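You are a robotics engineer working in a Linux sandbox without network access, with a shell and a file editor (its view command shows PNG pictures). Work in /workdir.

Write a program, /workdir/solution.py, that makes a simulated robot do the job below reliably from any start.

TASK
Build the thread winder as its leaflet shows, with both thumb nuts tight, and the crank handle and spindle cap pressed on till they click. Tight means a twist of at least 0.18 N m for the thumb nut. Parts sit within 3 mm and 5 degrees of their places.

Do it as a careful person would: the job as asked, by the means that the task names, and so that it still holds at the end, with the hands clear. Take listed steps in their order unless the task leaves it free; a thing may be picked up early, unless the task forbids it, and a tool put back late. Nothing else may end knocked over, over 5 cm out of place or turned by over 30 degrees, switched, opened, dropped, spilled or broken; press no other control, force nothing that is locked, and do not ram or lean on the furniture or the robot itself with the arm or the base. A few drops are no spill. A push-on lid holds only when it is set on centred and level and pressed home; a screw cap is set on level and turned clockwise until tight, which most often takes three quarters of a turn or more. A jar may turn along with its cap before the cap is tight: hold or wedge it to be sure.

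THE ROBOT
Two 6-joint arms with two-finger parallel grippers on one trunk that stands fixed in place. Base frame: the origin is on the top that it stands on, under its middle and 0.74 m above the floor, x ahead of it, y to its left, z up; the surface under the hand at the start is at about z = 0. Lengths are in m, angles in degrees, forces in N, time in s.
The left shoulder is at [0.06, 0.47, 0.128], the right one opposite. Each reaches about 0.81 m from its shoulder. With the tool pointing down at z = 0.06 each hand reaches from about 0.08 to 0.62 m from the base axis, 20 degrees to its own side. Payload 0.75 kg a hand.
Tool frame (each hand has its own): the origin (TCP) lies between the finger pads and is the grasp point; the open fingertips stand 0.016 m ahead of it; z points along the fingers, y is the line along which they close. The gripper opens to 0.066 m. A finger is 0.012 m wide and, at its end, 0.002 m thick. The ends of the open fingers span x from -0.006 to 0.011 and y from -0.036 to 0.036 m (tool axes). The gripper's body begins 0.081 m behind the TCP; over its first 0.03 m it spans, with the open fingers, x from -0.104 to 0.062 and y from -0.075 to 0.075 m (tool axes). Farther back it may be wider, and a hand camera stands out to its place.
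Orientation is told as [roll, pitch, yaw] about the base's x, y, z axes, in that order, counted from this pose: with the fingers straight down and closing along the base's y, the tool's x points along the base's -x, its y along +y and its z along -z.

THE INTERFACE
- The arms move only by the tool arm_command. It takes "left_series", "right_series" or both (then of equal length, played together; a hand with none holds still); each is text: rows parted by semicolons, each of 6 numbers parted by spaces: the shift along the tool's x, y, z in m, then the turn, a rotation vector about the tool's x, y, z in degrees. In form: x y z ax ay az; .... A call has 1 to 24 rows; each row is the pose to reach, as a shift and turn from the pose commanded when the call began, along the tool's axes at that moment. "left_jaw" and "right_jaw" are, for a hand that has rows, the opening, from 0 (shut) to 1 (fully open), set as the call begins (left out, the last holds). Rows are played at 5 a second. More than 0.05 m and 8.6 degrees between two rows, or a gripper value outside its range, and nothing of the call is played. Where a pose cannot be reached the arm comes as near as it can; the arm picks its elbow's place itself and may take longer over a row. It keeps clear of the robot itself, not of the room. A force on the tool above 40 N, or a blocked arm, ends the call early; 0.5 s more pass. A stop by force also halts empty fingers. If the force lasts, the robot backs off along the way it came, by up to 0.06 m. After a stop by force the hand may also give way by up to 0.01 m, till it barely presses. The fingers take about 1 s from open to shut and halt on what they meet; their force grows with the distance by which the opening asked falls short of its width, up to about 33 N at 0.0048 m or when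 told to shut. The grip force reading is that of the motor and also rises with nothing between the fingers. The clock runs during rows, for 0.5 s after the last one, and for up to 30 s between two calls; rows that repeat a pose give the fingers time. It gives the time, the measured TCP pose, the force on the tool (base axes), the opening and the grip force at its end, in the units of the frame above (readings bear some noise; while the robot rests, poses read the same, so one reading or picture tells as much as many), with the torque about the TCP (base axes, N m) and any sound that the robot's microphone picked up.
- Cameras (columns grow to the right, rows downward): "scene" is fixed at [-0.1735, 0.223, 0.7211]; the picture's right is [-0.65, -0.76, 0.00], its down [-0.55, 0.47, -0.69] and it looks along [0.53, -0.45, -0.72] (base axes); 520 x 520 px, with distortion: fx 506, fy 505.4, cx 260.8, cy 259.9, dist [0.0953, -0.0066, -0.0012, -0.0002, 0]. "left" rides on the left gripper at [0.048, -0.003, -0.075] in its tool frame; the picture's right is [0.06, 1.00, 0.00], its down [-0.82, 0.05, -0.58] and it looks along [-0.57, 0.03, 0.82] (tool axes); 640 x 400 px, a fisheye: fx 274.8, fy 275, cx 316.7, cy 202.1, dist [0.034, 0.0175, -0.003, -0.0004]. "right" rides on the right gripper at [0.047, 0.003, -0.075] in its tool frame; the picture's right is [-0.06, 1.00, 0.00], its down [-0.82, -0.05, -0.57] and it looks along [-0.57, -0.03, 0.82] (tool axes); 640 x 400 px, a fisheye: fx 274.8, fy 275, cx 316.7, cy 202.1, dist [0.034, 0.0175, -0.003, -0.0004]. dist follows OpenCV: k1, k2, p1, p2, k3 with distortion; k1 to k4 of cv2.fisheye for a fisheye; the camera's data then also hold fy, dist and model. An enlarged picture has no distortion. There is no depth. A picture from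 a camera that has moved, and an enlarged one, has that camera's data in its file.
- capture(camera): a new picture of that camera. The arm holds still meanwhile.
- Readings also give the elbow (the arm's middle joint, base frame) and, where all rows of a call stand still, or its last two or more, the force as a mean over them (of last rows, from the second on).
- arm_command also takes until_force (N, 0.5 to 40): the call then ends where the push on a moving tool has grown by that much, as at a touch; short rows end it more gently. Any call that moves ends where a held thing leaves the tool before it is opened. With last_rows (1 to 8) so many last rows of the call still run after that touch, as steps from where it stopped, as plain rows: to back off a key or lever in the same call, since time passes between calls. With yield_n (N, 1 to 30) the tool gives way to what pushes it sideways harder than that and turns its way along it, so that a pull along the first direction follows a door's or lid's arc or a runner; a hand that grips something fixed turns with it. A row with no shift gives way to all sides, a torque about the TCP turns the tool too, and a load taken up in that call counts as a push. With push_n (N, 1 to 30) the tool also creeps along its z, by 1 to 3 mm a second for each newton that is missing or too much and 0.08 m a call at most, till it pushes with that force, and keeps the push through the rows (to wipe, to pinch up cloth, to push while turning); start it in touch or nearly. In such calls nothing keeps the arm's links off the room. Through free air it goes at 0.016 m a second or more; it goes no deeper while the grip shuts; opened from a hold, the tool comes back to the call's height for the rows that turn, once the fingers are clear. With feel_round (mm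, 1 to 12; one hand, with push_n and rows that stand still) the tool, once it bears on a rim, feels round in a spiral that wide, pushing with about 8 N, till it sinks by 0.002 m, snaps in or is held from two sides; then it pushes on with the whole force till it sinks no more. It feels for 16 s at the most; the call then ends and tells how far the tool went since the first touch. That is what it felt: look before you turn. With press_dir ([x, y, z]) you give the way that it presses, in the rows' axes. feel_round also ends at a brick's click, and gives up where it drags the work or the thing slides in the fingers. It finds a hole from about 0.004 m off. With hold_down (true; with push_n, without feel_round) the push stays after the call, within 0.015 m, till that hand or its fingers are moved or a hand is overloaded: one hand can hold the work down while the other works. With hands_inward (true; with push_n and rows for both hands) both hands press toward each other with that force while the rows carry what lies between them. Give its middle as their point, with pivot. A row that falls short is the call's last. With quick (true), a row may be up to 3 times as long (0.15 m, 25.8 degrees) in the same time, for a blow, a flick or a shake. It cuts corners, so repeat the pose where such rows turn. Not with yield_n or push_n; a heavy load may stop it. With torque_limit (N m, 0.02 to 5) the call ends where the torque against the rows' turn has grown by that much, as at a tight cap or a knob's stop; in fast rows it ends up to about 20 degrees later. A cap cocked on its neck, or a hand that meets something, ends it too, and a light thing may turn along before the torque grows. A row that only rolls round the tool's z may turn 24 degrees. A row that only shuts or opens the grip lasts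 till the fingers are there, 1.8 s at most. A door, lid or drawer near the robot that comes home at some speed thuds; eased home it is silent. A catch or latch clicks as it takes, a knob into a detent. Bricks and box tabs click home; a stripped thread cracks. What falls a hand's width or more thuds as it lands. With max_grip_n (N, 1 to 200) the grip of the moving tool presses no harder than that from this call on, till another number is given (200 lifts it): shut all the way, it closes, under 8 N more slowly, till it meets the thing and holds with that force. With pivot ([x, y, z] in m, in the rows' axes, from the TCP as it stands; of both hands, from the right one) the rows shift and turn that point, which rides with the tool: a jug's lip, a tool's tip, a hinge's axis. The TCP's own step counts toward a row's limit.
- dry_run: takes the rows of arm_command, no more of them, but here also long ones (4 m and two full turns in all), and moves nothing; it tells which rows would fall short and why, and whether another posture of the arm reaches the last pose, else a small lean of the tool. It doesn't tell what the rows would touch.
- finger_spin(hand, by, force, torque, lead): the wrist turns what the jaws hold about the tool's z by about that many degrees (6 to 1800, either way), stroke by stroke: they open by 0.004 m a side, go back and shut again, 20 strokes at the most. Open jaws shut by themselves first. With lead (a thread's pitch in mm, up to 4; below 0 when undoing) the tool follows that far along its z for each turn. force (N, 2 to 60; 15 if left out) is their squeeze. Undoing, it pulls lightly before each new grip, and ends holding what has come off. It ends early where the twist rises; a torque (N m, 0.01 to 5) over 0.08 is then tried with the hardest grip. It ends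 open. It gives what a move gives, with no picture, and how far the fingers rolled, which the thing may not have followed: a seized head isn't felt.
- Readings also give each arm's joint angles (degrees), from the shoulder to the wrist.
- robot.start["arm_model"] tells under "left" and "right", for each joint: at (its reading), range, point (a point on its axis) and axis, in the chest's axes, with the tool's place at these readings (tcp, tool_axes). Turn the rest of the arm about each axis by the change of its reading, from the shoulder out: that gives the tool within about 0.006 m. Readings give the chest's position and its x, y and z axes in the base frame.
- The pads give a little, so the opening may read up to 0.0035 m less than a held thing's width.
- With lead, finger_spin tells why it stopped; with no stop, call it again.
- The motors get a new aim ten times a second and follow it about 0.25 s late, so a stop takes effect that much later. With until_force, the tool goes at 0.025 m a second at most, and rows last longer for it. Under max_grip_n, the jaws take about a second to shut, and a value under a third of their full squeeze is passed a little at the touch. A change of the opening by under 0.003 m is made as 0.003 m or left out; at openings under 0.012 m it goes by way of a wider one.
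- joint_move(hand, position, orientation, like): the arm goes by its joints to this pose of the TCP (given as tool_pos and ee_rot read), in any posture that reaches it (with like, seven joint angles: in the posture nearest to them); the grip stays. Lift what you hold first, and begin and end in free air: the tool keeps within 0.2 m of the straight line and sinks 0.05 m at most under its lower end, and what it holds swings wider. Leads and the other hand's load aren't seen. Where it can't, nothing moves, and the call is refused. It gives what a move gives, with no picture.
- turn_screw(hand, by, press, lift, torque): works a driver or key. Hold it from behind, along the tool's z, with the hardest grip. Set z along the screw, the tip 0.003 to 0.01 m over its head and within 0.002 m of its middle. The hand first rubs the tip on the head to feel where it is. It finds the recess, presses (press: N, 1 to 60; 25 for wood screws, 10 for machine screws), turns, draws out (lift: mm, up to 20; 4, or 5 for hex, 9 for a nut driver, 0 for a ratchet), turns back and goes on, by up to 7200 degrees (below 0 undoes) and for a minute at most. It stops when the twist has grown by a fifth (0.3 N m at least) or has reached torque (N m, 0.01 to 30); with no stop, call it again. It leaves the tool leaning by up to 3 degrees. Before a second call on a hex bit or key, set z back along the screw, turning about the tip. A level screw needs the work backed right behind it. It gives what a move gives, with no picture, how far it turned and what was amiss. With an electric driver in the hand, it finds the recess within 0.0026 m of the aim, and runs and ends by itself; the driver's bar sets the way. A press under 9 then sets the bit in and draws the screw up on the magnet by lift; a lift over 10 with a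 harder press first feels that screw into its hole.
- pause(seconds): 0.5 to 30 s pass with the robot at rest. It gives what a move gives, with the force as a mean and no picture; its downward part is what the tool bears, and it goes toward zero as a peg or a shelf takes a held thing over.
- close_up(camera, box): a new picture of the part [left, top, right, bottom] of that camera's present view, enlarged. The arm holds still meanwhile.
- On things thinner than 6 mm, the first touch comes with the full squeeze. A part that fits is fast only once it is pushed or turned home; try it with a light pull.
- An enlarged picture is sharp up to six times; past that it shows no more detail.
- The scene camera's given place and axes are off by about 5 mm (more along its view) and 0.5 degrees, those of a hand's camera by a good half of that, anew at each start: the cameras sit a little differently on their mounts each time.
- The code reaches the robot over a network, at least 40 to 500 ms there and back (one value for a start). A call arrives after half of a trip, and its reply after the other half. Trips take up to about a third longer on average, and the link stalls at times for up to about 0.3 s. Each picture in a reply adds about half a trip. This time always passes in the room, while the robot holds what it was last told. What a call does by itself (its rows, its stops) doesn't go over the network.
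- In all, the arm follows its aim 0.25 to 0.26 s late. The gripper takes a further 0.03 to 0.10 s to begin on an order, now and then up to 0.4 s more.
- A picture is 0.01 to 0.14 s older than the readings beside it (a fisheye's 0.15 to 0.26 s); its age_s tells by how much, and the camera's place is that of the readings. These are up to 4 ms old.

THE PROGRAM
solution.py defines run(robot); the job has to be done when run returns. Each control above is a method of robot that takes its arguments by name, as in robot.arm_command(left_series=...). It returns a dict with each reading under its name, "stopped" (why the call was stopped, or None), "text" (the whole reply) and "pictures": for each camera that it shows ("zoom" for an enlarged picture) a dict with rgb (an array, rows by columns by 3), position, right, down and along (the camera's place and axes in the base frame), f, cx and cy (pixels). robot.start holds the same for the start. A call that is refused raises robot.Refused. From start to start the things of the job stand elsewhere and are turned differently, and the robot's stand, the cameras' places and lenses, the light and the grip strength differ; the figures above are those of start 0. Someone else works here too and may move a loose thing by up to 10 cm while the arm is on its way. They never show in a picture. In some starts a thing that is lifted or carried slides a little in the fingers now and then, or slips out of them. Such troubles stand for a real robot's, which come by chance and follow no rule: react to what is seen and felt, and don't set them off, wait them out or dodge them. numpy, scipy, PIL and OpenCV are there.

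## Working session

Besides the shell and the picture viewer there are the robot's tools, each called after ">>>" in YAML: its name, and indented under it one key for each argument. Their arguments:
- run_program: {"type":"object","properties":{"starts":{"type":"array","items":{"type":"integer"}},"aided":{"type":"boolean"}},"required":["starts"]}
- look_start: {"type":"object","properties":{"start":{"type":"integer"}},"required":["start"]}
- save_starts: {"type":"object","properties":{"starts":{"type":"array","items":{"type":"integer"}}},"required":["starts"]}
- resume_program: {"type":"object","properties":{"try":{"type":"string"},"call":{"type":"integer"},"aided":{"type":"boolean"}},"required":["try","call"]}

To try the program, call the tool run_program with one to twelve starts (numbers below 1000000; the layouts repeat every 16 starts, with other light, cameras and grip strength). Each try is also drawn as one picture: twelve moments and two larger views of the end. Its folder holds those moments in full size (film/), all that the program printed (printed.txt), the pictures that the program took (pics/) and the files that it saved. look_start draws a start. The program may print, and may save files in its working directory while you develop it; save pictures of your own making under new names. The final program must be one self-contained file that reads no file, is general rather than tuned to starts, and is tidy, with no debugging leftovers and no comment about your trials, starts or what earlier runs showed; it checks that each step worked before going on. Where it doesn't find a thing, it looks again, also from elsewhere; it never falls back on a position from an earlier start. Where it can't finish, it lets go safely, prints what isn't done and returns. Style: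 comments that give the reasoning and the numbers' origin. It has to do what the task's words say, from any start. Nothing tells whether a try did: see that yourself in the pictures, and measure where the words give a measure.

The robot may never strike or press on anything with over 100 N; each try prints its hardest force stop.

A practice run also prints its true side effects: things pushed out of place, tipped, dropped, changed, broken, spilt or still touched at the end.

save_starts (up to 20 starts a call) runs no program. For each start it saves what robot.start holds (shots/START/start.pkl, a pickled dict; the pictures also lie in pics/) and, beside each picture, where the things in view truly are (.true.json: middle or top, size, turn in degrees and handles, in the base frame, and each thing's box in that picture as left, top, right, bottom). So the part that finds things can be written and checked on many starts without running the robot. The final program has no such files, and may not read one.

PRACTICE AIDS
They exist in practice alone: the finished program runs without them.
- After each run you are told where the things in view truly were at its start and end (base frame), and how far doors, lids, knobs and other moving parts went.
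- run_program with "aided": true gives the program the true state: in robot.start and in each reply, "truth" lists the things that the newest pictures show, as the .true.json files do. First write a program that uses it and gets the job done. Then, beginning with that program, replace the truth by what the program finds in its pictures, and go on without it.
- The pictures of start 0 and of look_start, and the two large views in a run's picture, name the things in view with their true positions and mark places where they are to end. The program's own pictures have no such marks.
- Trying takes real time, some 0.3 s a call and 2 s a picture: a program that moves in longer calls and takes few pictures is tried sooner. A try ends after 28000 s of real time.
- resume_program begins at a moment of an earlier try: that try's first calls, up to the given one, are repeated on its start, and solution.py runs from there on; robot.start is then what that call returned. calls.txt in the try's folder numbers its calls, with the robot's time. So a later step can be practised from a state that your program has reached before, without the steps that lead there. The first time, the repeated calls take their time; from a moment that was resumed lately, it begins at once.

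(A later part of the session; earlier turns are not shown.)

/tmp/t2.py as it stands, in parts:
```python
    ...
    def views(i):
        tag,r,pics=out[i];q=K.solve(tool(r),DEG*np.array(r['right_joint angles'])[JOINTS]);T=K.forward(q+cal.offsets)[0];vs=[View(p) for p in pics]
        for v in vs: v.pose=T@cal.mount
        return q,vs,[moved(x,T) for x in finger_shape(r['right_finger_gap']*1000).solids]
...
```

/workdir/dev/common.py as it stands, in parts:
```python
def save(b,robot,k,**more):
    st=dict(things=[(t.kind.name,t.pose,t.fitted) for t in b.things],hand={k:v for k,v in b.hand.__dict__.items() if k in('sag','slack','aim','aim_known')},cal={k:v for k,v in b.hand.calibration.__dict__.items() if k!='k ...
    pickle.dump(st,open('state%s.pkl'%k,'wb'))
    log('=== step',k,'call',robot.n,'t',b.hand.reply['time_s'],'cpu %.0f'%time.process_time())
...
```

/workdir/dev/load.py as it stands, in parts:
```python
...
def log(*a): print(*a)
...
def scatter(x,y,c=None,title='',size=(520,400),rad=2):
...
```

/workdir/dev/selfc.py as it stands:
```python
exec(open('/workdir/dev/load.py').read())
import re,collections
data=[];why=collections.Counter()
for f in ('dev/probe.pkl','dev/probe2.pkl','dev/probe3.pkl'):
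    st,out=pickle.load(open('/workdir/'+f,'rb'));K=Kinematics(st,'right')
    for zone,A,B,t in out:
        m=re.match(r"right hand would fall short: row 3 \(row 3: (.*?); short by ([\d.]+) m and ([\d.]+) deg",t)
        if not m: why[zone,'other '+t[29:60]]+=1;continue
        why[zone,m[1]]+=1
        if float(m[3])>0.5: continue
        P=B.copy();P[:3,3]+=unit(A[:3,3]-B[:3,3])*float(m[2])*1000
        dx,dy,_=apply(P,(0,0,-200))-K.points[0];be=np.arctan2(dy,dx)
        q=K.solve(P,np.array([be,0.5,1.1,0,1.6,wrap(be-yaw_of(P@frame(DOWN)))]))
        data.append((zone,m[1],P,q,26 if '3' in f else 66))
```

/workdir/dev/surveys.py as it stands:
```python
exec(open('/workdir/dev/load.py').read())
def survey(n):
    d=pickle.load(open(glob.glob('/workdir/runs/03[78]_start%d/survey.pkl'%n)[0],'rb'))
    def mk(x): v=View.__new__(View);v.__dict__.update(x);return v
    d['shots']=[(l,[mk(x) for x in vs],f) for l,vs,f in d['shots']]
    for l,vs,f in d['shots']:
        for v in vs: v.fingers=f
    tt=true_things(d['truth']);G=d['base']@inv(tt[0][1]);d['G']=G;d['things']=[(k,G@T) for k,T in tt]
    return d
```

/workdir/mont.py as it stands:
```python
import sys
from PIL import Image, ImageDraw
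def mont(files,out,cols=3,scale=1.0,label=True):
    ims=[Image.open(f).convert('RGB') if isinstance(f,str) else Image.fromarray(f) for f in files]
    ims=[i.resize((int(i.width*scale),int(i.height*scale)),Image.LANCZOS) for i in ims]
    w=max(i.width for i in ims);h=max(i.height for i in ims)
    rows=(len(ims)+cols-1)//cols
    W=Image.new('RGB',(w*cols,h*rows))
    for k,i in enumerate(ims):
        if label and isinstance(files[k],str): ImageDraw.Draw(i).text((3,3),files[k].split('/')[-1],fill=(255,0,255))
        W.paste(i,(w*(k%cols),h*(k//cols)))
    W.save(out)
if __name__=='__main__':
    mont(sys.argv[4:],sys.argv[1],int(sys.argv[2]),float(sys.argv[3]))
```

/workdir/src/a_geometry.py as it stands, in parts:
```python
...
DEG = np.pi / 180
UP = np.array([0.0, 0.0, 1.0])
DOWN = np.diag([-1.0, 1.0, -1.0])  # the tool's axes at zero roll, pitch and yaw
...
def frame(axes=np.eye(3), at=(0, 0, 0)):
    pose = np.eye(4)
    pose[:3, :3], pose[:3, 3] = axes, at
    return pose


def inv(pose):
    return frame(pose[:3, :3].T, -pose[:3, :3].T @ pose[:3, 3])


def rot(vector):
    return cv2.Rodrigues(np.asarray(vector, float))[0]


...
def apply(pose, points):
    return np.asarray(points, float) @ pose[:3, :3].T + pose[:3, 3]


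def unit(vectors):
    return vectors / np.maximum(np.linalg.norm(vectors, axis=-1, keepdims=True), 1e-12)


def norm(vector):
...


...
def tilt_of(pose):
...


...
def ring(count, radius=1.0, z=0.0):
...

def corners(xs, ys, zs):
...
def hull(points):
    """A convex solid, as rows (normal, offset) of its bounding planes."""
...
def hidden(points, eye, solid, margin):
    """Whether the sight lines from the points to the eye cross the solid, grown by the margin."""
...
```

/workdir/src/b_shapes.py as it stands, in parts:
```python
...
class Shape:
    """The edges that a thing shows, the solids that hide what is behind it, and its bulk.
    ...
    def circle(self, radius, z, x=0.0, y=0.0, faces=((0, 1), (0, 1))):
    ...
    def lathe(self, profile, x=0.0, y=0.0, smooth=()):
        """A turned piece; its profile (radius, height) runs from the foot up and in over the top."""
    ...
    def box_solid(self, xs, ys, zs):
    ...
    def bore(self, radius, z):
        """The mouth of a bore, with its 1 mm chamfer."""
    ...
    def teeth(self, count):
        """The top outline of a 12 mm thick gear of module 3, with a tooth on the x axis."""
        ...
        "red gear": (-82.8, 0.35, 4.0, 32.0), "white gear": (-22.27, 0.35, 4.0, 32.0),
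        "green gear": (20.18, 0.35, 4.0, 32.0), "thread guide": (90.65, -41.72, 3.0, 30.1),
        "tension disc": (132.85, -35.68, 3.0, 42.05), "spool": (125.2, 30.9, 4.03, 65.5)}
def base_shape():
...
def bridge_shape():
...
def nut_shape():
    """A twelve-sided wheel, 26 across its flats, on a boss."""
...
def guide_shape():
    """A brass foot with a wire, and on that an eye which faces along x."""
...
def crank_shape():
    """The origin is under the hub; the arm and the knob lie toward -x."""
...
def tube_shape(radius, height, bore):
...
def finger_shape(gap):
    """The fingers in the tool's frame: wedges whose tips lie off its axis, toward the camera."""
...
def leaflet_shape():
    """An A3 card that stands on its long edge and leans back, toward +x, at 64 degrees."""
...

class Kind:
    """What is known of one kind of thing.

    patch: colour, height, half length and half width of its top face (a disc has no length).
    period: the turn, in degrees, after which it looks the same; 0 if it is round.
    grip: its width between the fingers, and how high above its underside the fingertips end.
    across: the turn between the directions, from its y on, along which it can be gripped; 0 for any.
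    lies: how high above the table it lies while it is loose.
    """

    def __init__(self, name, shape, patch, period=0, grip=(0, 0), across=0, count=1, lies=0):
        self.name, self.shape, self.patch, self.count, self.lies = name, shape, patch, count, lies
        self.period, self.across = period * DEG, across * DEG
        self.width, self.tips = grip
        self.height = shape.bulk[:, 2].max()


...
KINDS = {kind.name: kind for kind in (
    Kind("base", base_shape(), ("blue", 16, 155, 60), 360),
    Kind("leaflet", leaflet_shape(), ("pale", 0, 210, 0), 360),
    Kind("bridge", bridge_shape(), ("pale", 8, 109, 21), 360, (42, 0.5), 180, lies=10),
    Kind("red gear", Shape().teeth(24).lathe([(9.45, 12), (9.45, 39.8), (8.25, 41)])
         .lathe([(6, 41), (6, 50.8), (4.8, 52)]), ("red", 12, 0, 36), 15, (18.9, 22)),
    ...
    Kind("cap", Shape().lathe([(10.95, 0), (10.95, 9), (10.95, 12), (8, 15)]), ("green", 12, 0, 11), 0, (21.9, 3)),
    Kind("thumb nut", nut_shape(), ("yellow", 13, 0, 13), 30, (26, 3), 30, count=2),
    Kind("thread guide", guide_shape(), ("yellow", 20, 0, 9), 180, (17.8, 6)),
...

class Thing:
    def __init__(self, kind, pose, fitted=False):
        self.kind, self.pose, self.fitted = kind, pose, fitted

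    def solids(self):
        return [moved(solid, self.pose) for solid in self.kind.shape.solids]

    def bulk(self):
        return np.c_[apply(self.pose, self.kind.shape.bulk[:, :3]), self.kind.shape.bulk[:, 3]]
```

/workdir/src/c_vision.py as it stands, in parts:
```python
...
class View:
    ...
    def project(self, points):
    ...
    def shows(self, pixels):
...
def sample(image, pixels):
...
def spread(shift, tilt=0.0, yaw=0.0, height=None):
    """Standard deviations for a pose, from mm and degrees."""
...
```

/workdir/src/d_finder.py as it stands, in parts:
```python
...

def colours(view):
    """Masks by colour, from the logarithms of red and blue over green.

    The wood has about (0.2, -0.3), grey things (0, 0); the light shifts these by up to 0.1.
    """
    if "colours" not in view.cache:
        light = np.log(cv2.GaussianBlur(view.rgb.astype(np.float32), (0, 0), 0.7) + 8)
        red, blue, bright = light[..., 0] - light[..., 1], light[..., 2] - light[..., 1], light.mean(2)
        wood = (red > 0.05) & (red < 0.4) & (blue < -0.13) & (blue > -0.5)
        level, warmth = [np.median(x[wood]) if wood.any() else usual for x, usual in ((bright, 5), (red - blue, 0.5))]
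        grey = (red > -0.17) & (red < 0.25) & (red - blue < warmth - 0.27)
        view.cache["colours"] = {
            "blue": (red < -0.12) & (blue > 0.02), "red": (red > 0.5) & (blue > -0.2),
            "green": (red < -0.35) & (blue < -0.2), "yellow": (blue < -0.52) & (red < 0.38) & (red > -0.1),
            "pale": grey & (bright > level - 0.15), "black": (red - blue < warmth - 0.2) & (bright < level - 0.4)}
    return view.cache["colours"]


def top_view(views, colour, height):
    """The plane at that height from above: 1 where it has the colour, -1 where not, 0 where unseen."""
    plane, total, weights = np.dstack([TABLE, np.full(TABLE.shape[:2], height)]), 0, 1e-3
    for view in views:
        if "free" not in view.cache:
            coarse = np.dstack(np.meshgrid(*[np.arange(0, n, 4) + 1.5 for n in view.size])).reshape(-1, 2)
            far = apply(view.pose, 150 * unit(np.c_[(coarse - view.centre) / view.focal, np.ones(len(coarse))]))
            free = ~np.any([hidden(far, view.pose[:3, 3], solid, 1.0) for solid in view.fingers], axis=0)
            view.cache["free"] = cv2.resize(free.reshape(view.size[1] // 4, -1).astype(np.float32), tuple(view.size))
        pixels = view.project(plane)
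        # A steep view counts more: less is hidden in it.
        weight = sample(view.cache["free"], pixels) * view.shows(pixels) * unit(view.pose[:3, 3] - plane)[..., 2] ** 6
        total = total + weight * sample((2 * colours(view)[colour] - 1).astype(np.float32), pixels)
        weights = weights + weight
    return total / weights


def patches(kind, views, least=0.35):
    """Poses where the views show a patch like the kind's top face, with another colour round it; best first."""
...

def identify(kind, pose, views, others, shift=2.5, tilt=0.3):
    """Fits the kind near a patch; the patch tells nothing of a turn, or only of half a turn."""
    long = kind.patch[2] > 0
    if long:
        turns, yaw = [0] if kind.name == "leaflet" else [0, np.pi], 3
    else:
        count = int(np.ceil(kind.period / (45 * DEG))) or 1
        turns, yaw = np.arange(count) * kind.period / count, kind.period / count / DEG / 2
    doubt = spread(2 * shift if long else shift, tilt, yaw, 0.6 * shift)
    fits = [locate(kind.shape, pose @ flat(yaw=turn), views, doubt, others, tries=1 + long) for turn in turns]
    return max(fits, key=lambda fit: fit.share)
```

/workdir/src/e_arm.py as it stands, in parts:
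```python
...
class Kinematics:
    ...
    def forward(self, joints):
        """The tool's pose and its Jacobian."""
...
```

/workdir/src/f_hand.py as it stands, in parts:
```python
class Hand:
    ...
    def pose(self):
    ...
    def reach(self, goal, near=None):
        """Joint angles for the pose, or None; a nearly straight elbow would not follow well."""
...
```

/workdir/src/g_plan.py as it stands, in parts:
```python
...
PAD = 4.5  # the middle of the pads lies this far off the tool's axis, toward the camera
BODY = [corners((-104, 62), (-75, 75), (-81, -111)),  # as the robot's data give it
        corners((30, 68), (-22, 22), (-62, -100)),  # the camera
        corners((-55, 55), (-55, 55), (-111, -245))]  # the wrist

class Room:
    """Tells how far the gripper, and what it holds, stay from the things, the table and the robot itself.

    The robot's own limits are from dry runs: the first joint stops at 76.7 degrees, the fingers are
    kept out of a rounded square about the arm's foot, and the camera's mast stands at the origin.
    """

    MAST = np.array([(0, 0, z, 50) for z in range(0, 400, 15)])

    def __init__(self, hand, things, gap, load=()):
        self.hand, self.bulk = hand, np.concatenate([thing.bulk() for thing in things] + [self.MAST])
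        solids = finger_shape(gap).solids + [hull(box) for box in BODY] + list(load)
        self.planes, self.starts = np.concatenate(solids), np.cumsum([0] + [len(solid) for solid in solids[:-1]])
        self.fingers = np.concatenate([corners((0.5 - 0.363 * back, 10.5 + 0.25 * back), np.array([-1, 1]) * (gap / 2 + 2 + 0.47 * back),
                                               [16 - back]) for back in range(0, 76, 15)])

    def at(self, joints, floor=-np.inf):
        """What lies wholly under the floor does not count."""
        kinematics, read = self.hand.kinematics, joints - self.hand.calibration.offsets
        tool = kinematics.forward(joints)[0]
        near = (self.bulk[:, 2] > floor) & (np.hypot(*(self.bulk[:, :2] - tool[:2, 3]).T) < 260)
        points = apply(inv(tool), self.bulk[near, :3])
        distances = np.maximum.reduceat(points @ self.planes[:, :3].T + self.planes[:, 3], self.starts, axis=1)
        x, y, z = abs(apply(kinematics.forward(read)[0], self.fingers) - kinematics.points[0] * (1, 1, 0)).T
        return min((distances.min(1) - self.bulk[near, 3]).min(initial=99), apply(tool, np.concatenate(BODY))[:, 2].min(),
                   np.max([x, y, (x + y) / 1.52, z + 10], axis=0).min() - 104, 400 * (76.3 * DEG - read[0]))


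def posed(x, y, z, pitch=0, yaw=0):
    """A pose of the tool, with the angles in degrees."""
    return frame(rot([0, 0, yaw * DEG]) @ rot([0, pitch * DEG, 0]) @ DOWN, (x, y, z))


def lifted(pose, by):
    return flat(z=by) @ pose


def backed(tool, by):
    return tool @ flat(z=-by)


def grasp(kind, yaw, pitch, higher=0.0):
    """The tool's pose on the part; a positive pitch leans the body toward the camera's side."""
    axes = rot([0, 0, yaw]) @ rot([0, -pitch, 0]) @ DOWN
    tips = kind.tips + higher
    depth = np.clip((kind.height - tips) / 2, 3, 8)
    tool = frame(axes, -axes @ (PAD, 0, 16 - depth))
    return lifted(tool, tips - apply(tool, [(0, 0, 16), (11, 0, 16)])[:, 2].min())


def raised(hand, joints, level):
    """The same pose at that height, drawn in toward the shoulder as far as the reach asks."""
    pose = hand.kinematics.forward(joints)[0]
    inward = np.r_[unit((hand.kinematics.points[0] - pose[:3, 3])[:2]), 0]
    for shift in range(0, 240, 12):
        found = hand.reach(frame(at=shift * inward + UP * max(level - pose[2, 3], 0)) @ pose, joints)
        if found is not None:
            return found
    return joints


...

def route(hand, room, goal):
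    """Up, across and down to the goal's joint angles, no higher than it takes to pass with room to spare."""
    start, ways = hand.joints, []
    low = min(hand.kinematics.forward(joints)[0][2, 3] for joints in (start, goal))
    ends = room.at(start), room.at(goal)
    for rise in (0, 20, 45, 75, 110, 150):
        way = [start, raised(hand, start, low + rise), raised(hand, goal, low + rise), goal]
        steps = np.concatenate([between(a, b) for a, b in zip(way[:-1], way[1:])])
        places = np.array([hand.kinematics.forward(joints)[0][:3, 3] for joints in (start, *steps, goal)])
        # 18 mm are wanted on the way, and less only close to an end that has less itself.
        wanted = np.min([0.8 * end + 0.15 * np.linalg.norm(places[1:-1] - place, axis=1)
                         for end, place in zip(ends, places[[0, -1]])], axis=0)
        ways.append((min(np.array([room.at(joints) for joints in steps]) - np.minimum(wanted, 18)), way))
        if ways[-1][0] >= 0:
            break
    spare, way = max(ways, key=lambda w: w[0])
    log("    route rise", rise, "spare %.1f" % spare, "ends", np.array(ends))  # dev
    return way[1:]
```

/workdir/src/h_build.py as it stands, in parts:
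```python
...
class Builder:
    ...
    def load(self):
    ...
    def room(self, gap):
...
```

View /tmp/a.png

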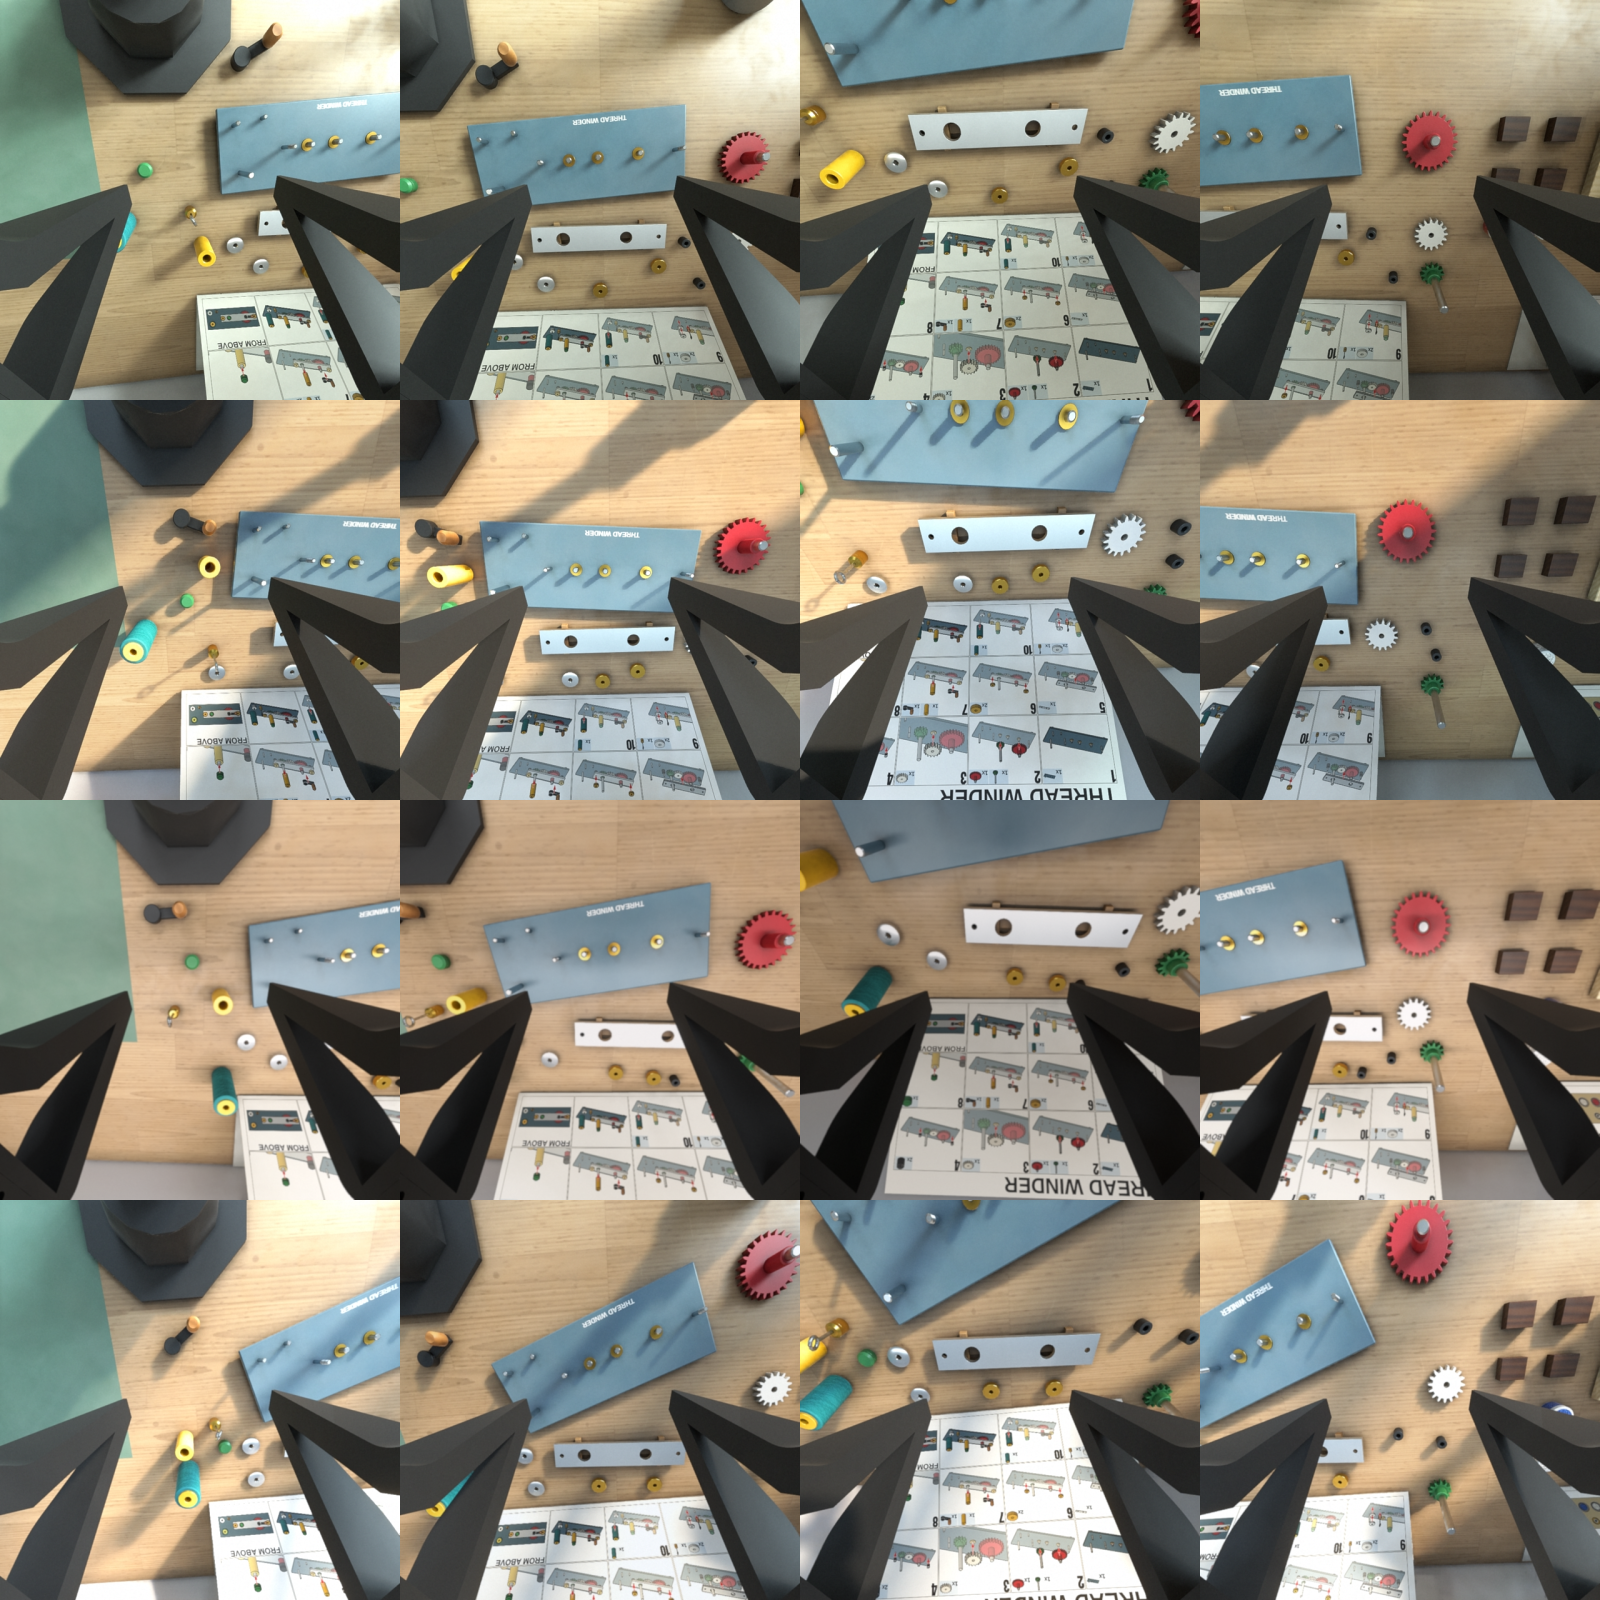

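```bash
cd /workdir; cat > /tmp/v.py <<'E'
exec(open('/workdir/dev/surveys.py').read())
rows=[];rng=np.random.default_rng(0);names=list(KINDS)
for n in range(48,64):
    d=survey(n);things=[Thing(KINDS[k],T) for k,T in d['things']]
    for l,vs,f in d['shots'][:4]:
        v=vs[1];light=np.log(cv2.GaussianBlur(v.rgb.astype(np.float32),(0,0),0.7)+8)
        red,blue,bright=light[...,0]-light[...,1],light[...,2]-light[...,1],light.mean(2);F=np.dstack([red,blue,bright])
        wood=(red>0.05)&(red<0.4)&(blue<-0.13)&(blue>-0.5);ref=np.median(F[wood],axis=0)
        def add(k,P,own=None):
            ok=v.shows(v.project(P))
            for s in f+[s for t in things if t is not own for s in t.solids()]: ok&=~hidden(P,v.pose[:3,3],s,4)
            if ok.any():
                c=sample(F,v.project(P[ok])[None])[0]
                rows.append(np.c_[np.full(len(c),k),c,c-ref])
        for t in things:
            if t.kind.name in('base','bridge'): continue
            col,h,L,W=t.kind.patch;add(names.index(t.kind.name),apply(t.pose,ring(6,W*0.7,h)),t)
        add(-1,np.c_[rng.uniform(150,470,40),rng.uniform(-520,60,40),np.zeros(40)])
R=np.concatenate(rows);np.save('/tmp/R.npy',R)
Y=np.isin(R[:,0],[names.index(k) for k in('spool','core','thumb nut','thread guide')]+[-1]);c=np.where(R[:,0]<0,0,R[:,0]-4)
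a=scatter(R[Y,1],R[Y,2],c[Y],'abs red,blue: wood blue',(760,640),1);b=scatter(R[Y,4],R[Y,5],c[Y],'rel',(760,640),1)
cv2.imwrite('/tmp/a.png',np.hstack([a,b])[...,::-1])
E
rm -f /tmp/a.png; python3 /tmp/v.py
```

```text
(no output)
```

View /tmp/a.png

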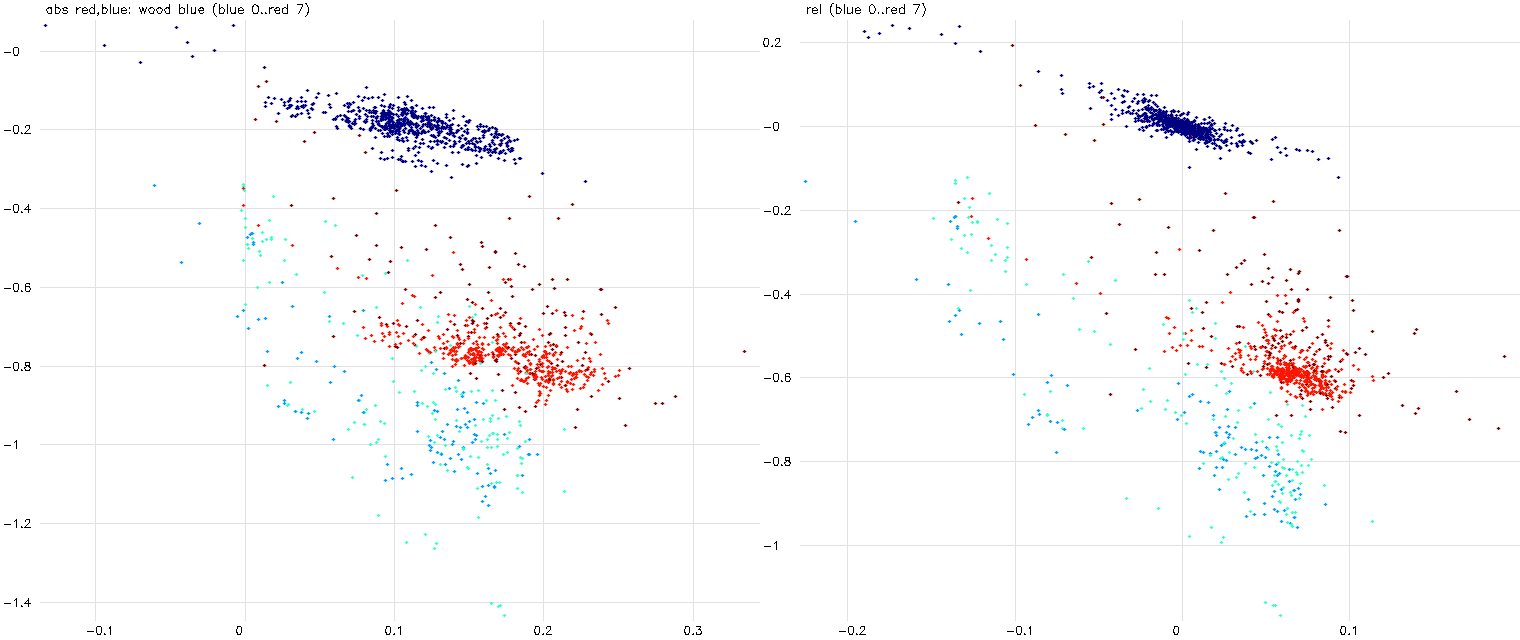

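```bash
cd /workdir; cat > /tmp/v.py <<'E'
exec(open('/workdir/dev/load.py').read())
R=np.load('/tmp/R.npy');names=list(KINDS)
for k in [-1]+list(range(3,14)):
    r=R[R[:,0]==k];q=lambda x:'%5.2f %5.2f %5.2f'%tuple(np.percentile(x,[2,50,98]))
    print('%-13s'%(names[k] if k>0 else 'wood'),'red',q(r[:,4]),'| blue',q(r[:,5]),'| r-b',q(r[:,4]-r[:,5]),'| r+b',q(r[:,4]+r[:,5]),'| bright',q(r[:,6]))
E
python3 /tmp/v.py
```

```text
wood          red -0.06 -0.00  0.04 | blue -0.06  0.00  0.09 | r-b -0.15 -0.00  0.10 | r+b -0.03  0.00  0.05 | bright -0.53  0.01  0.24
red gear      red  0.26  0.74  0.96 | blue  0.19  0.29  0.33 | r-b -0.02  0.45  0.65 | r+b  0.49  1.03  1.29 | bright -0.62 -0.34 -0.03
white gear    red -0.16 -0.13 -0.12 | blue  0.17  0.19  0.23 | r-b -0.39 -0.32 -0.30 | r+b  0.04  0.06  0.08 | bright  0.34  0.50  0.68
green gear    red -0.87 -0.73 -0.09 | blue -0.28 -0.20 -0.06 | r-b -0.65 -0.53 -0.02 | r+b -1.15 -0.92 -0.16 | bright -0.90 -0.59 -0.27
spool         red -0.16  0.03  0.07 | blue -0.94 -0.76 -0.22 | r-b  0.08  0.79  1.00 | r+b -0.88 -0.74 -0.35 | bright -0.09  0.08  0.29
core          red -0.14  0.03  0.08 | blue -1.11 -0.72 -0.16 | r-b  0.04  0.76  1.16 | r+b -1.07 -0.70 -0.28 | bright -0.14  0.06  0.23
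crank         red -0.23 -0.18 -0.12 | blue  0.16  0.24  0.27 | r-b -0.50 -0.42 -0.28 | r+b  0.02  0.05  0.08 | bright -1.03 -0.75 -0.40
cap           red -0.84 -0.70 -0.45 | blue -0.23 -0.17  0.03 | r-b -0.63 -0.54 -0.31 | r+b -1.04 -0.87 -0.45 | bright -0.58 -0.29  0.16
thumb nut     red -0.01  0.06  0.10 | blue -0.64 -0.59 -0.40 | r-b  0.45  0.65  0.73 | r+b -0.56 -0.52 -0.39 | bright -0.54 -0.26  0.26
thread guide  red -0.08  0.07  0.16 | blue -0.70 -0.52  0.01 | r-b -0.08  0.58  0.82 | r+b -0.63 -0.45 -0.01 | bright -0.66 -0.31  0.34
tension disc  red -0.22 -0.16 -0.10 | blue  0.17  0.22  0.28 | r-b -0.49 -0.37 -0.27 | r+b  0.03  0.06  0.11 | bright -0.06  0.26  0.60
sleeve        red -0.22 -0.16 -0.01 | blue  0.03  0.21  0.27 | r-b -0.48 -0.37 -0.03 | r+b  0.01  0.05  0.09 | bright -1.31 -0.70 -0.16
```

```bash
cd /workdir; python3 - <<'E'
s=open('src/d_finder.py').read()
i=s.index('def colours');j=s.index('def top_view')
s=s[:i]+'''def colours(view):
    """Masks by colour, from the logarithms of red and blue over green, counted from those of the table's wood.

    So counted, grey things have about (-0.15, 0.2), and yellow ones a sum under -0.3 even in full sun.
    """
    if "colours" not in view.cache:
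        light = np.log(cv2.GaussianBlur(view.rgb.astype(np.float32), (0, 0), 0.7) + 8)
        tint = np.dstack([light[..., 0] - light[..., 1], light[..., 2] - light[..., 1], light.mean(2)])
        wood = tint[(abs(tint - (0.15, -0.25, 5)) < (0.14, 0.15, 1)).all(2)]
        red, blue, bright = np.moveaxis(tint - (np.median(wood, axis=0) if len(wood) else (0.11, -0.19, 5)), 2, 0)
        grey = (red - blue < -0.22) & (abs(red + blue - 0.05) < 0.15)
        view.cache["colours"] = {
            "blue": (red < -0.24) & (blue > 0.22), "red": (red > 0.3) & (blue > 0.05),
            "green": (red < -0.35) & (blue < 0.05), "yellow": (red + blue < -0.2) & (red - blue > -0.1),
            "pale": grey & (bright > -0.15), "black": grey & (bright < -0.4)}
    return view.cache["colours"]


'''+s[j:]
s=s.rstrip()+'''


def recognise(views, things, least):
    """The things, and with them what the views show of each kind that is still missing.

    A patch's score and the share of matching edges sum to 1.4 or more for a part that is in plain
    view, and to 1.3 at most for what only looks like it.
    """
    things = list(things)
    for kind in KINDS.values():
        wanted, found = kind.count - sum(thing.kind is kind for thing in things), []
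        solids = [solid for thing in things for solid in thing.solids()]
        free = [(score, pose) for score, pose in (patches(kind, views) if wanted > 0 else ())
                if not any(hidden(pose[None, :3, 3] + UP, pose[:3, 3] + 300 * UP, solid, 0)[0] for solid in solids)]
        for score, pose in free[:wanted + 4]:
            fit = identify(kind, pose, views, solids)
            log("    candidate", kind.name, "%.2f %.2f n %d" % (score, fit.share, fit.count), fit.pose[:3, 3])  # dev
            fresh = all(norm((fit.pose - other)[:2, 3]) > kind.patch[3] for _, other in found)
            if fresh and fit.share > 0.45 and fit.count > 40 and score + fit.share > least:
                found.append((score + fit.share, fit.pose))
            if sum(total > 1.5 for total, _ in found) >= wanted:
                break
        things += [Thing(kind, pose) for _, pose in sorted(found, key=lambda f: -f[0])[:wanted]]
    return things
'''
s=s.replace('''def identify(kind, pose, views, others, shift=2.5, tilt=0.3):''','''def identify(kind, pose, views, others=(), shift=2.5, tilt=0.3):''')
s=s.replace('''    doubt = spread(2 * shift if long else shift, tilt, yaw, 0.6 * shift)''','''    doubt = spread(2 * shift if long else shift, tilt, yaw, 0.6 * shift + 0.4 * kind.lies)''')
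open('src/d_finder.py','w').write(s)
E
cat > /tmp/t.py <<'E'
exec(open('/workdir/dev/surveys.py').read())
def log(*a): pass
out={}
for n in range(int(sys.argv[1]),int(sys.argv[2])):
    d=survey(n);views=[s[1][1] for s in d['shots'][:4]];t0=time.process_time()
    things=recognise(views,[],1.35);msg=''
    for k,T in d['things']:
        c=[t for t in things if t.kind.name==k and norm((inv(T)@t.pose)[:2,3])<6]
        if not c: msg+=' MISSING '+k
    for t in things:
        if t.kind.name!='leaflet' and not any(k==t.kind.name and norm((inv(T)@t.pose)[:2,3])<6 for k,T in d['things']): msg+=' FALSE '+t.kind.name
    b=patches(KINDS['base'],[d['shots'][1][1][0]])
    print(n,'%.1f s'%(time.process_time()-t0),len(things),msg,'base patch %.2f'%b[0][0],'bridge z %.1f'%[t.pose[2,3] for t in things if t.kind.name=='bridge'][0])
    out[n]=dict(things=d['things'],leaflet=[t.pose for t in things if t.kind.name=='leaflet'][0],start={k:v for k,v in d['start'].items()},cal=d['cal'])
pickle.dump(out,open('/workdir/dev/layouts%s.pkl'%sys.argv[1],'wb'))
E
export OMP_NUM_THREADS=1 OPENBLAS_NUM_THREADS=1; (python3 /tmp/t.py 48 56 & python3 /tmp/t.py 56 64; wait)
```

```text
56 12.2 s 17  base patch 0.92 bridge z 11.5
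57 9.7 s 17  base patch 0.80 bridge z 10.0
58 9.1 s 17  base patch 0.78 bridge z 9.6
59 9.5 s 17  base patch 0.92 bridge z 10.3
60 10.4 s 17  base patch 0.77 bridge z 10.2
61 11.6 s 17  base patch 0.89 bridge z 9.8
62 8.8 s 17  base patch 0.88 bridge z 10.3
63 8.3 s 17  base patch 0.86 bridge z 10.2
48 9.2 s 17  base patch 0.84 bridge z 10.7
49 11.5 s 16  MISSING spool base patch 0.82 bridge z 11.6
50 10.7 s 17  base patch 0.82 bridge z 10.0
51 8.4 s 17  base patch 0.89 bridge z 10.6
52 10.5 s 17  base patch 0.77 bridge z 10.5
53 10.7 s 17  base patch 0.82 bridge z 11.6
54 11.4 s 16  MISSING core base patch 0.89 bridge z 9.1
55 8.5 s 15  MISSING core MISSING tension disc base patch 0.90 bridge z 10.5
```

```bash
cd /workdir; cat > /tmp/v.py <<'E'
exec(open('/workdir/dev/surveys.py').read())
def log(*a):
    if a[1] in('core','tension disc'): print(*a)
rows=[]
for n in (54,55):
    d=survey(n);views=[s[1][1] for s in d['shots'][:4]];recognise(views,[],1.35);print([(k,T[:2,3]) for k,T in d['things'] if k in('core','tension disc')])
    tv=top_view(views,'yellow',62)[130:290,70:230]
    rows.append(np.hstack([cv2.resize(v.rgb,(400,400),interpolation=cv2.INTER_AREA) for v in views[:3]]+[np.dstack([cv2.resize(np.uint8(127+127*tv),(400,400))]*3)]))
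cv2.imwrite('/tmp/a.png',np.vstack(rows)[...,::-1])
E
rm -f /tmp/a.png; python3 /tmp/v.py
```

```text
    candidate core 0.79 0.43 n 388 [ 412.1  -216.96   -0.35]
    candidate core 0.74 0.59 n 420 [ 312.6  -403.04   -0.06]
    candidate core 0.74 0.12 n 58 [ 457.22 -445.5     0.2 ]
    candidate core 0.68 0.36 n 539 [ 425.88 -157.57   -2.05]
    candidate core 0.49 0.26 n 336 [ 305.28 -369.39    0.59]
    candidate tension disc 0.93 0.59 n 232 [ 369.96 -395.86   -0.37]
    candidate tension disc 0.90 0.56 n 233 [ 459.39 -263.05    0.12]
[('core', array([ 311.48, -401.94])), ('tension disc', array([ 459.35, -263.92])), ('tension disc', array([ 368.57, -395.71]))]
    candidate core 0.81 0.33 n 368 [ 434.74 -210.91   -0.54]
    candidate core 0.78 0.25 n 106 [ 466.65 -481.12    1.11]
    candidate core 0.73 0.55 n 385 [ 421.85 -410.23    1.23]
    candidate core 0.73 0.36 n 467 [ 432.   -163.29   -1.6 ]
    candidate core 0.47 0.33 n 384 [ 396.12 -417.68    1.75]
    candidate tension disc 0.91 0.67 n 348 [ 404.35 -350.11    0.07]
    candidate tension disc 0.74 0.60 n 340 [ 472.6  -392.77    0.5 ]
[('core', array([ 420.47, -411.01])), ('tension disc', array([ 402.42, -350.72])), ('tension disc', array([ 469.75, -393.79]))]
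```

View /tmp/a.png

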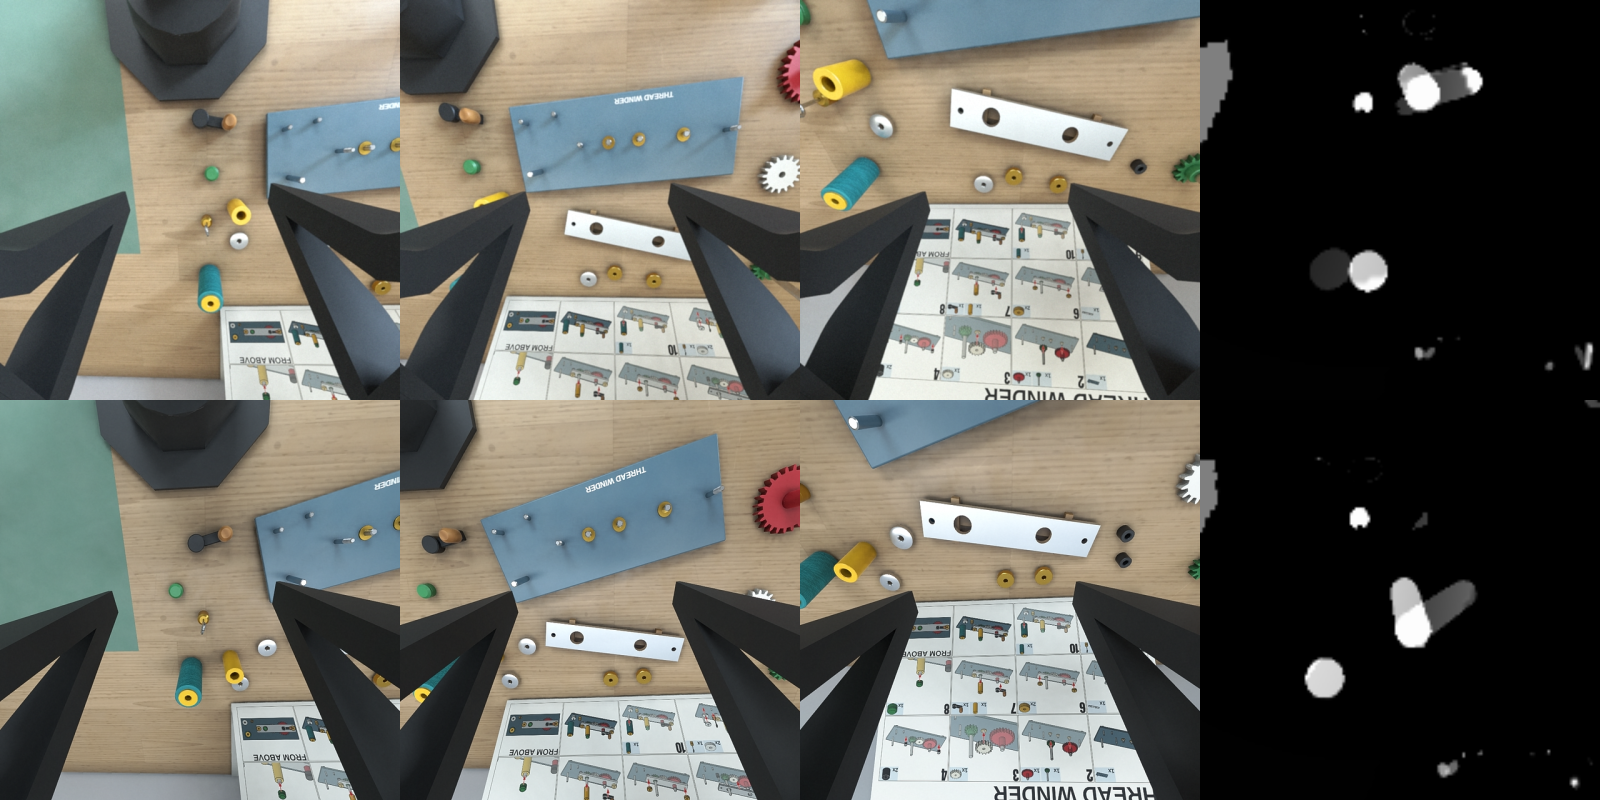

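```bash
cd /workdir; python3 - <<'E'
s=open('src/d_finder.py').read()
s=s.replace('def recognise(views, things, least):','def recognise(views, things):')
s=s.replace('''    A patch's score and the share of matching edges sum to 1.4 or more for a part that is in plain
    view, and to 1.3 at most for what only looks like it.''','''    A patch's score and the share of matching edges sum to 1.3 to 1.9 for a part, and seldom to
    more than 1.2 for what only looks like it.''')
s=s.replace('fit.share > 0.45 and fit.count > 40 and score + fit.share > least','fit.share > 0.47 and fit.count > 40 and score + fit.share > 1.2')
open('src/d_finder.py','w').write(s)

s=open('src/b_shapes.py').read()
i=s.index('class Kind:');j=s.index('class Thing:')
s=s[:i]+'''class Grip:
    """A way to hold a part: its width there, and how high above its underside the fingertips end.

    across is the turn between the directions, from its y on, along which the fingers may close;
    x is where along the part they do so.
    """

    def __init__(self, width, tips, across=15, x=0.0):
        self.width, self.tips, self.across, self.x = width, tips, across * DEG, x
        self.opening = min(width + 18, 66)


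class Kind:
    """What is known of one kind of thing.

    patch: colour, height, half length and half width of its top face (a disc has no length).
    period: the turn, in degrees, after which it looks the same; 0 if it is round.
    lies: how high above the table it lies while it is loose.
    """

    def __init__(self, name, shape, patch=None, period=0, *grips, count=1, lies=0):
        self.name, self.shape, self.patch, self.period, self.grips = name, shape, patch, period * DEG, grips
        self.count, self.lies, self.height = count, lies, shape.bulk[:, 2].max()


# Large and distinct things come first: once found, they explain what might be taken for a small one.
KINDS = {kind.name: kind for kind in (
    Kind("base", base_shape(), ("blue", 16, 155, 60), 360),
    Kind("leaflet", leaflet_shape(), ("pale", 0, 210, 0), 360),
    Kind("bridge", bridge_shape(), ("pale", 8, 109, 21), 360, Grip(42, 0.5, 180), lies=10),
    Kind("red gear", Shape().teeth(24).lathe([(9.45, 12), (9.45, 39.8), (8.25, 41)])
         .lathe([(6, 41), (6, 50.8), (4.8, 52)]), ("red", 12, 0, 36), 15, Grip(18.9, 22)),
    Kind("white gear", Shape().circle(4.3, 12).teeth(16), ("pale", 12, 0, 24), 22.5, Grip(52.8, 3, 22.5)),
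    Kind("green gear", Shape().teeth(12).lathe([(10.45, 12), (10.45, 26)])
         .lathe([(6, 26), (6, 97.8), (4.8, 99)]), ("green", 12, 0, 18), 30, Grip(12, 33)),
    Kind("spool", Shape().lathe([(17, 4), (18.6, 6), (18.6, 87.8)], smooth=[0]).bore(4.35, 92)
         .lathe([(12.7, 87.8), (12.7, 92)]), ("yellow", 92, 0, 12.7), 0, Grip(37.2, 55)),
    Kind("core", tube_shape(13.4, 62, 6.3), ("yellow", 62, 0, 13.4), 0, Grip(26.8, 32)),
    Kind("crank", crank_shape(), ("black", 15, 0, 12), 360, Grip(24, 3, 180), Grip(18, 18, x=-40.2)),
    Kind("cap", Shape().lathe([(10.95, 0), (10.95, 9), (10.95, 12), (8, 15)]), ("green", 12, 0, 11), 0, Grip(21.9, 3)),
    Kind("thumb nut", nut_shape(), ("yellow", 13, 0, 13), 30, Grip(26, 3, 30), count=2),
    Kind("thread guide", guide_shape(), ("yellow", 20, 0, 9), 180, Grip(17.8, 6)),
    Kind("tension disc", Shape().bore(3.3, 9).lathe([(14.95, 0), (14.95, 8), (4.3, 9)], smooth=[2]),
         ("pale", 8, 0, 15), 0, Grip(29.9, 2), count=2),
    Kind("sleeve", tube_shape(7.95, 17.1, 3.25), ("black", 17, 0, 8), 0, Grip(15.9, 5), count=2),
    Kind("rest", Shape().box_solid((-78, -60), (-32, 32), (-10, 0)).box_solid((60, 78), (-32, 32), (-10, 0)),
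         count=0))}  # the two sticks under the bridge, which stay when that is taken


'''+s[j:]
open('src/b_shapes.py','w').write(s)

s=open('src/g_plan.py').read()
i=s.index('class Room:');j=s.index('def posed')
s=s[:i]+'''class Room:
    """Tells how far the gripper, and what it holds, stay from the things, the table and the robot itself.

    The robot's own limits are from dry runs: the first joint stops at 76.7 degrees and the elbow at
    161, a slim outline of the gripper is kept out of an eight-sided block about the arm's foot, and
    the camera's mast stands at the origin.
    """

    MAST = np.array([(0, 0, z, 50) for z in range(0, 400, 15)])

    def __init__(self, hand, things, gap, load=()):
        self.hand, self.bulk = hand, np.concatenate([thing.bulk() for thing in things] + [self.MAST])
        solids = finger_shape(gap).solids + [hull(box) for box in BODY] + list(load)
        self.planes, self.starts = np.concatenate(solids), np.cumsum([0] + [len(solid) for solid in solids[:-1]])
        self.outline = corners((-25, 31), (-68, 68), [-83]) + corners((-102, -60, 50), (-21, 21), [-81])
        for back in range(0, 91, 15):
            side = gap / 2 - 1 + 0.3 * back
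            self.outline += corners((2.8 - 0.36 * back, 2.8 + 0.28 * back), (-side, side), [16 - back])

    def own(self, joints):
        """The robot goes by the aim, not by where the arm truly is."""
        kinematics, aim = self.hand.kinematics, joints - self.hand.calibration.offsets - self.hand.sag
        x, y, z = abs(apply(kinematics.forward(aim)[0], self.outline) - kinematics.points[0] * (1, 1, 0)).T
        foot = np.max([x - 114, y - 103, (x + y) / np.sqrt(2) - 120, z - 92.4], axis=0).min()
        return min(foot, 400 * (76.3 * DEG - aim[0]), 200 * (160.5 * DEG - aim[2]))

    def at(self, joints, floor=-np.inf):
        """What lies wholly under the floor does not count."""
        tool = self.hand.kinematics.forward(joints)[0]
        near = (self.bulk[:, 2] > floor) & (np.hypot(*(self.bulk[:, :2] - tool[:2, 3]).T) < 260)
        points = apply(inv(tool), self.bulk[near, :3])
        distances = np.maximum.reduceat(points @ self.planes[:, :3].T + self.planes[:, 3], self.starts, axis=1)
        things = (distances.min(1) - self.bulk[near, 3]).min(initial=99)
        return min(things, apply(tool, np.concatenate(BODY))[:, 2].min(), self.own(joints))

    def ease(self, floor, tool, *aways):
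        """The room on the straight ways between the poses, up to the 14 mm that are plenty."""
        joints = self.hand.reach(tool)
        ends = [None if joints is None else self.hand.reach(away, joints) for away in aways]
        if any(end is None for end in ends):
            return -99
        steps = [joints] + [step for end in ends for step in np.linspace(end, joints, 3, False)]
        # A wrist near the end of its roll and a nearly straight elbow leave little for corrections.
        strain = 0.3 * abs(joints[5]) + 0.1 * max(0, abs(joints[5]) / DEG - 150) + 0.1 * max(0, 35 - joints[2] / DEG)
        return min(14, *[self.at(step, floor) for step in steps]) - strain


'''+s[j:]
i=s.index('def grasp(');j=s.index('def raised')
s=s[:i]+'''class Grasp:
    """The tool's pose on a part; a positive pitch leans the body toward the camera's side."""

    def __init__(self, kind, grip, yaw, pitch):
        axes = rot([0, 0, yaw]) @ rot([0, -pitch, 0]) @ DOWN
        depth = np.clip((kind.height - grip.tips) / 2, 3, 8)
        tool = frame(axes, (grip.x, 0, 0) - axes @ (PAD, 0, 16 - depth))
        self.tool = lifted(tool, grip.tips - apply(tool, [(0, 0, 16), (11, 0, 16)])[:, 2].min())
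        self.grip, self.hover = grip, max(45, kind.height - grip.tips + 15)

    def ease(self, room, part, rise):
        """The room for coming at the part in that pose along the tool, and for lifting it."""
        tool = part @ self.tool
        return room.ease(part[2, 3] + self.grip.tips - 1, tool, backed(tool, self.hover), *[lifted(tool, rise)][:rise > 0])


'''+s[j:]
s=s.replace('def route(hand, room, goal):','def route(hand, room, goal, least=0):').replace('for rise in (0, 20, 45, 75, 110, 150):','for rise in [r for r in (0, 20, 45, 75, 110, 150) if r >= least]:')
open('src/g_plan.py','w').write(s)
E
cat > /tmp/t.py <<'E'
exec(open('/workdir/dev/selfc.py').read())
class H: pass
h=H();h.kinematics=K;h.calibration=H();h.calibration.offsets=np.zeros(6);h.sag=np.zeros(6)
print(K.limits/DEG,K.points)
import collections;R=collections.defaultdict(list)
for zone,why_,P,q,gap in data:
    if q is None: continue
    R[zone,why_[:40]].append(Room(h,[],gap).own(q))
for k,v in R.items(): print(k,len(v),np.percentile(v,[0,10,50,90,100]))
E
python3 /tmp/t.py
```

```text
[[-175. -104.    2. -175. -105. -175.]
 [ 175.   70.  178.  175.  126.  175.]] [[  60.1 -470.1   80. ]
 [  60.1 -470.1  128. ]
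 [  75.2 -462.   433.4]
 [ 243.7 -371.5  492.2]
 [ 327.9 -326.3  521.6]
 [ 326.1 -327.2  416.8]]
('trunk', "the arm would meet the robot's body") 337 [-4.75 -4.08 -3.16 -1.97 37.99]
('trunk', 'joint 6 at its end (1 is at the shoulder') 1 [-6.81 -6.81 -6.81 -6.81 -6.81]
('foot', "the arm would meet the robot's body") 1353 [-27.92  -3.8    1.07  16.27  62.59]
('foot', 'joint 6 at its end (1 is at the shoulder') 4 [ 1.14  9.79 35.37 41.37 41.64]
('foot', "the arm can't take that pose from this p") 1 [10.19 10.19 10.19 10.19 10.19]
```

```bash
cd /workdir; cat > /tmp/t.py <<'E'
exec(open('/workdir/dev/selfc.py').read())
class H: pass
h=H();h.kinematics=K;h.calibration=H();h.calibration.offsets=np.zeros(6);h.sag=np.zeros(6)
rows=[]
for zone,why_,P,q,gap in data:
    if q is None or zone!='foot' or 'body' not in why_: continue
    d=P[:2,3]-K.points[0][:2];out=unit(d);lean=np.arcsin(-P[:2,2]@out)/DEG
    rows.append([Room(h,[],gap).own(q),norm(d),P[2,3],lean,tilt_of(P@frame(DOWN))/DEG,np.arctan2(d[1],d[0])/DEG,gap,*q/DEG])
R=np.array(rows)
ims=[scatter(R[:,8],R[:,0],R[:,9],'own vs shoulder; elbow'),scatter(R[:,9],R[:,0],R[:,2],'own vs elbow; z'),scatter(R[:,3],R[:,0],R[:,2],'own vs lean; z'),scatter(R[:,11],R[:,0],R[:,12],'own vs wrist pitch; roll')]
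cv2.imwrite('/tmp/a.png',np.vstack([np.hstack(ims[:2]),np.hstack(ims[2:])])[...,::-1])
E
rm -f /tmp/a.png; python3 /tmp/t.py
```

```text
(no output)
```

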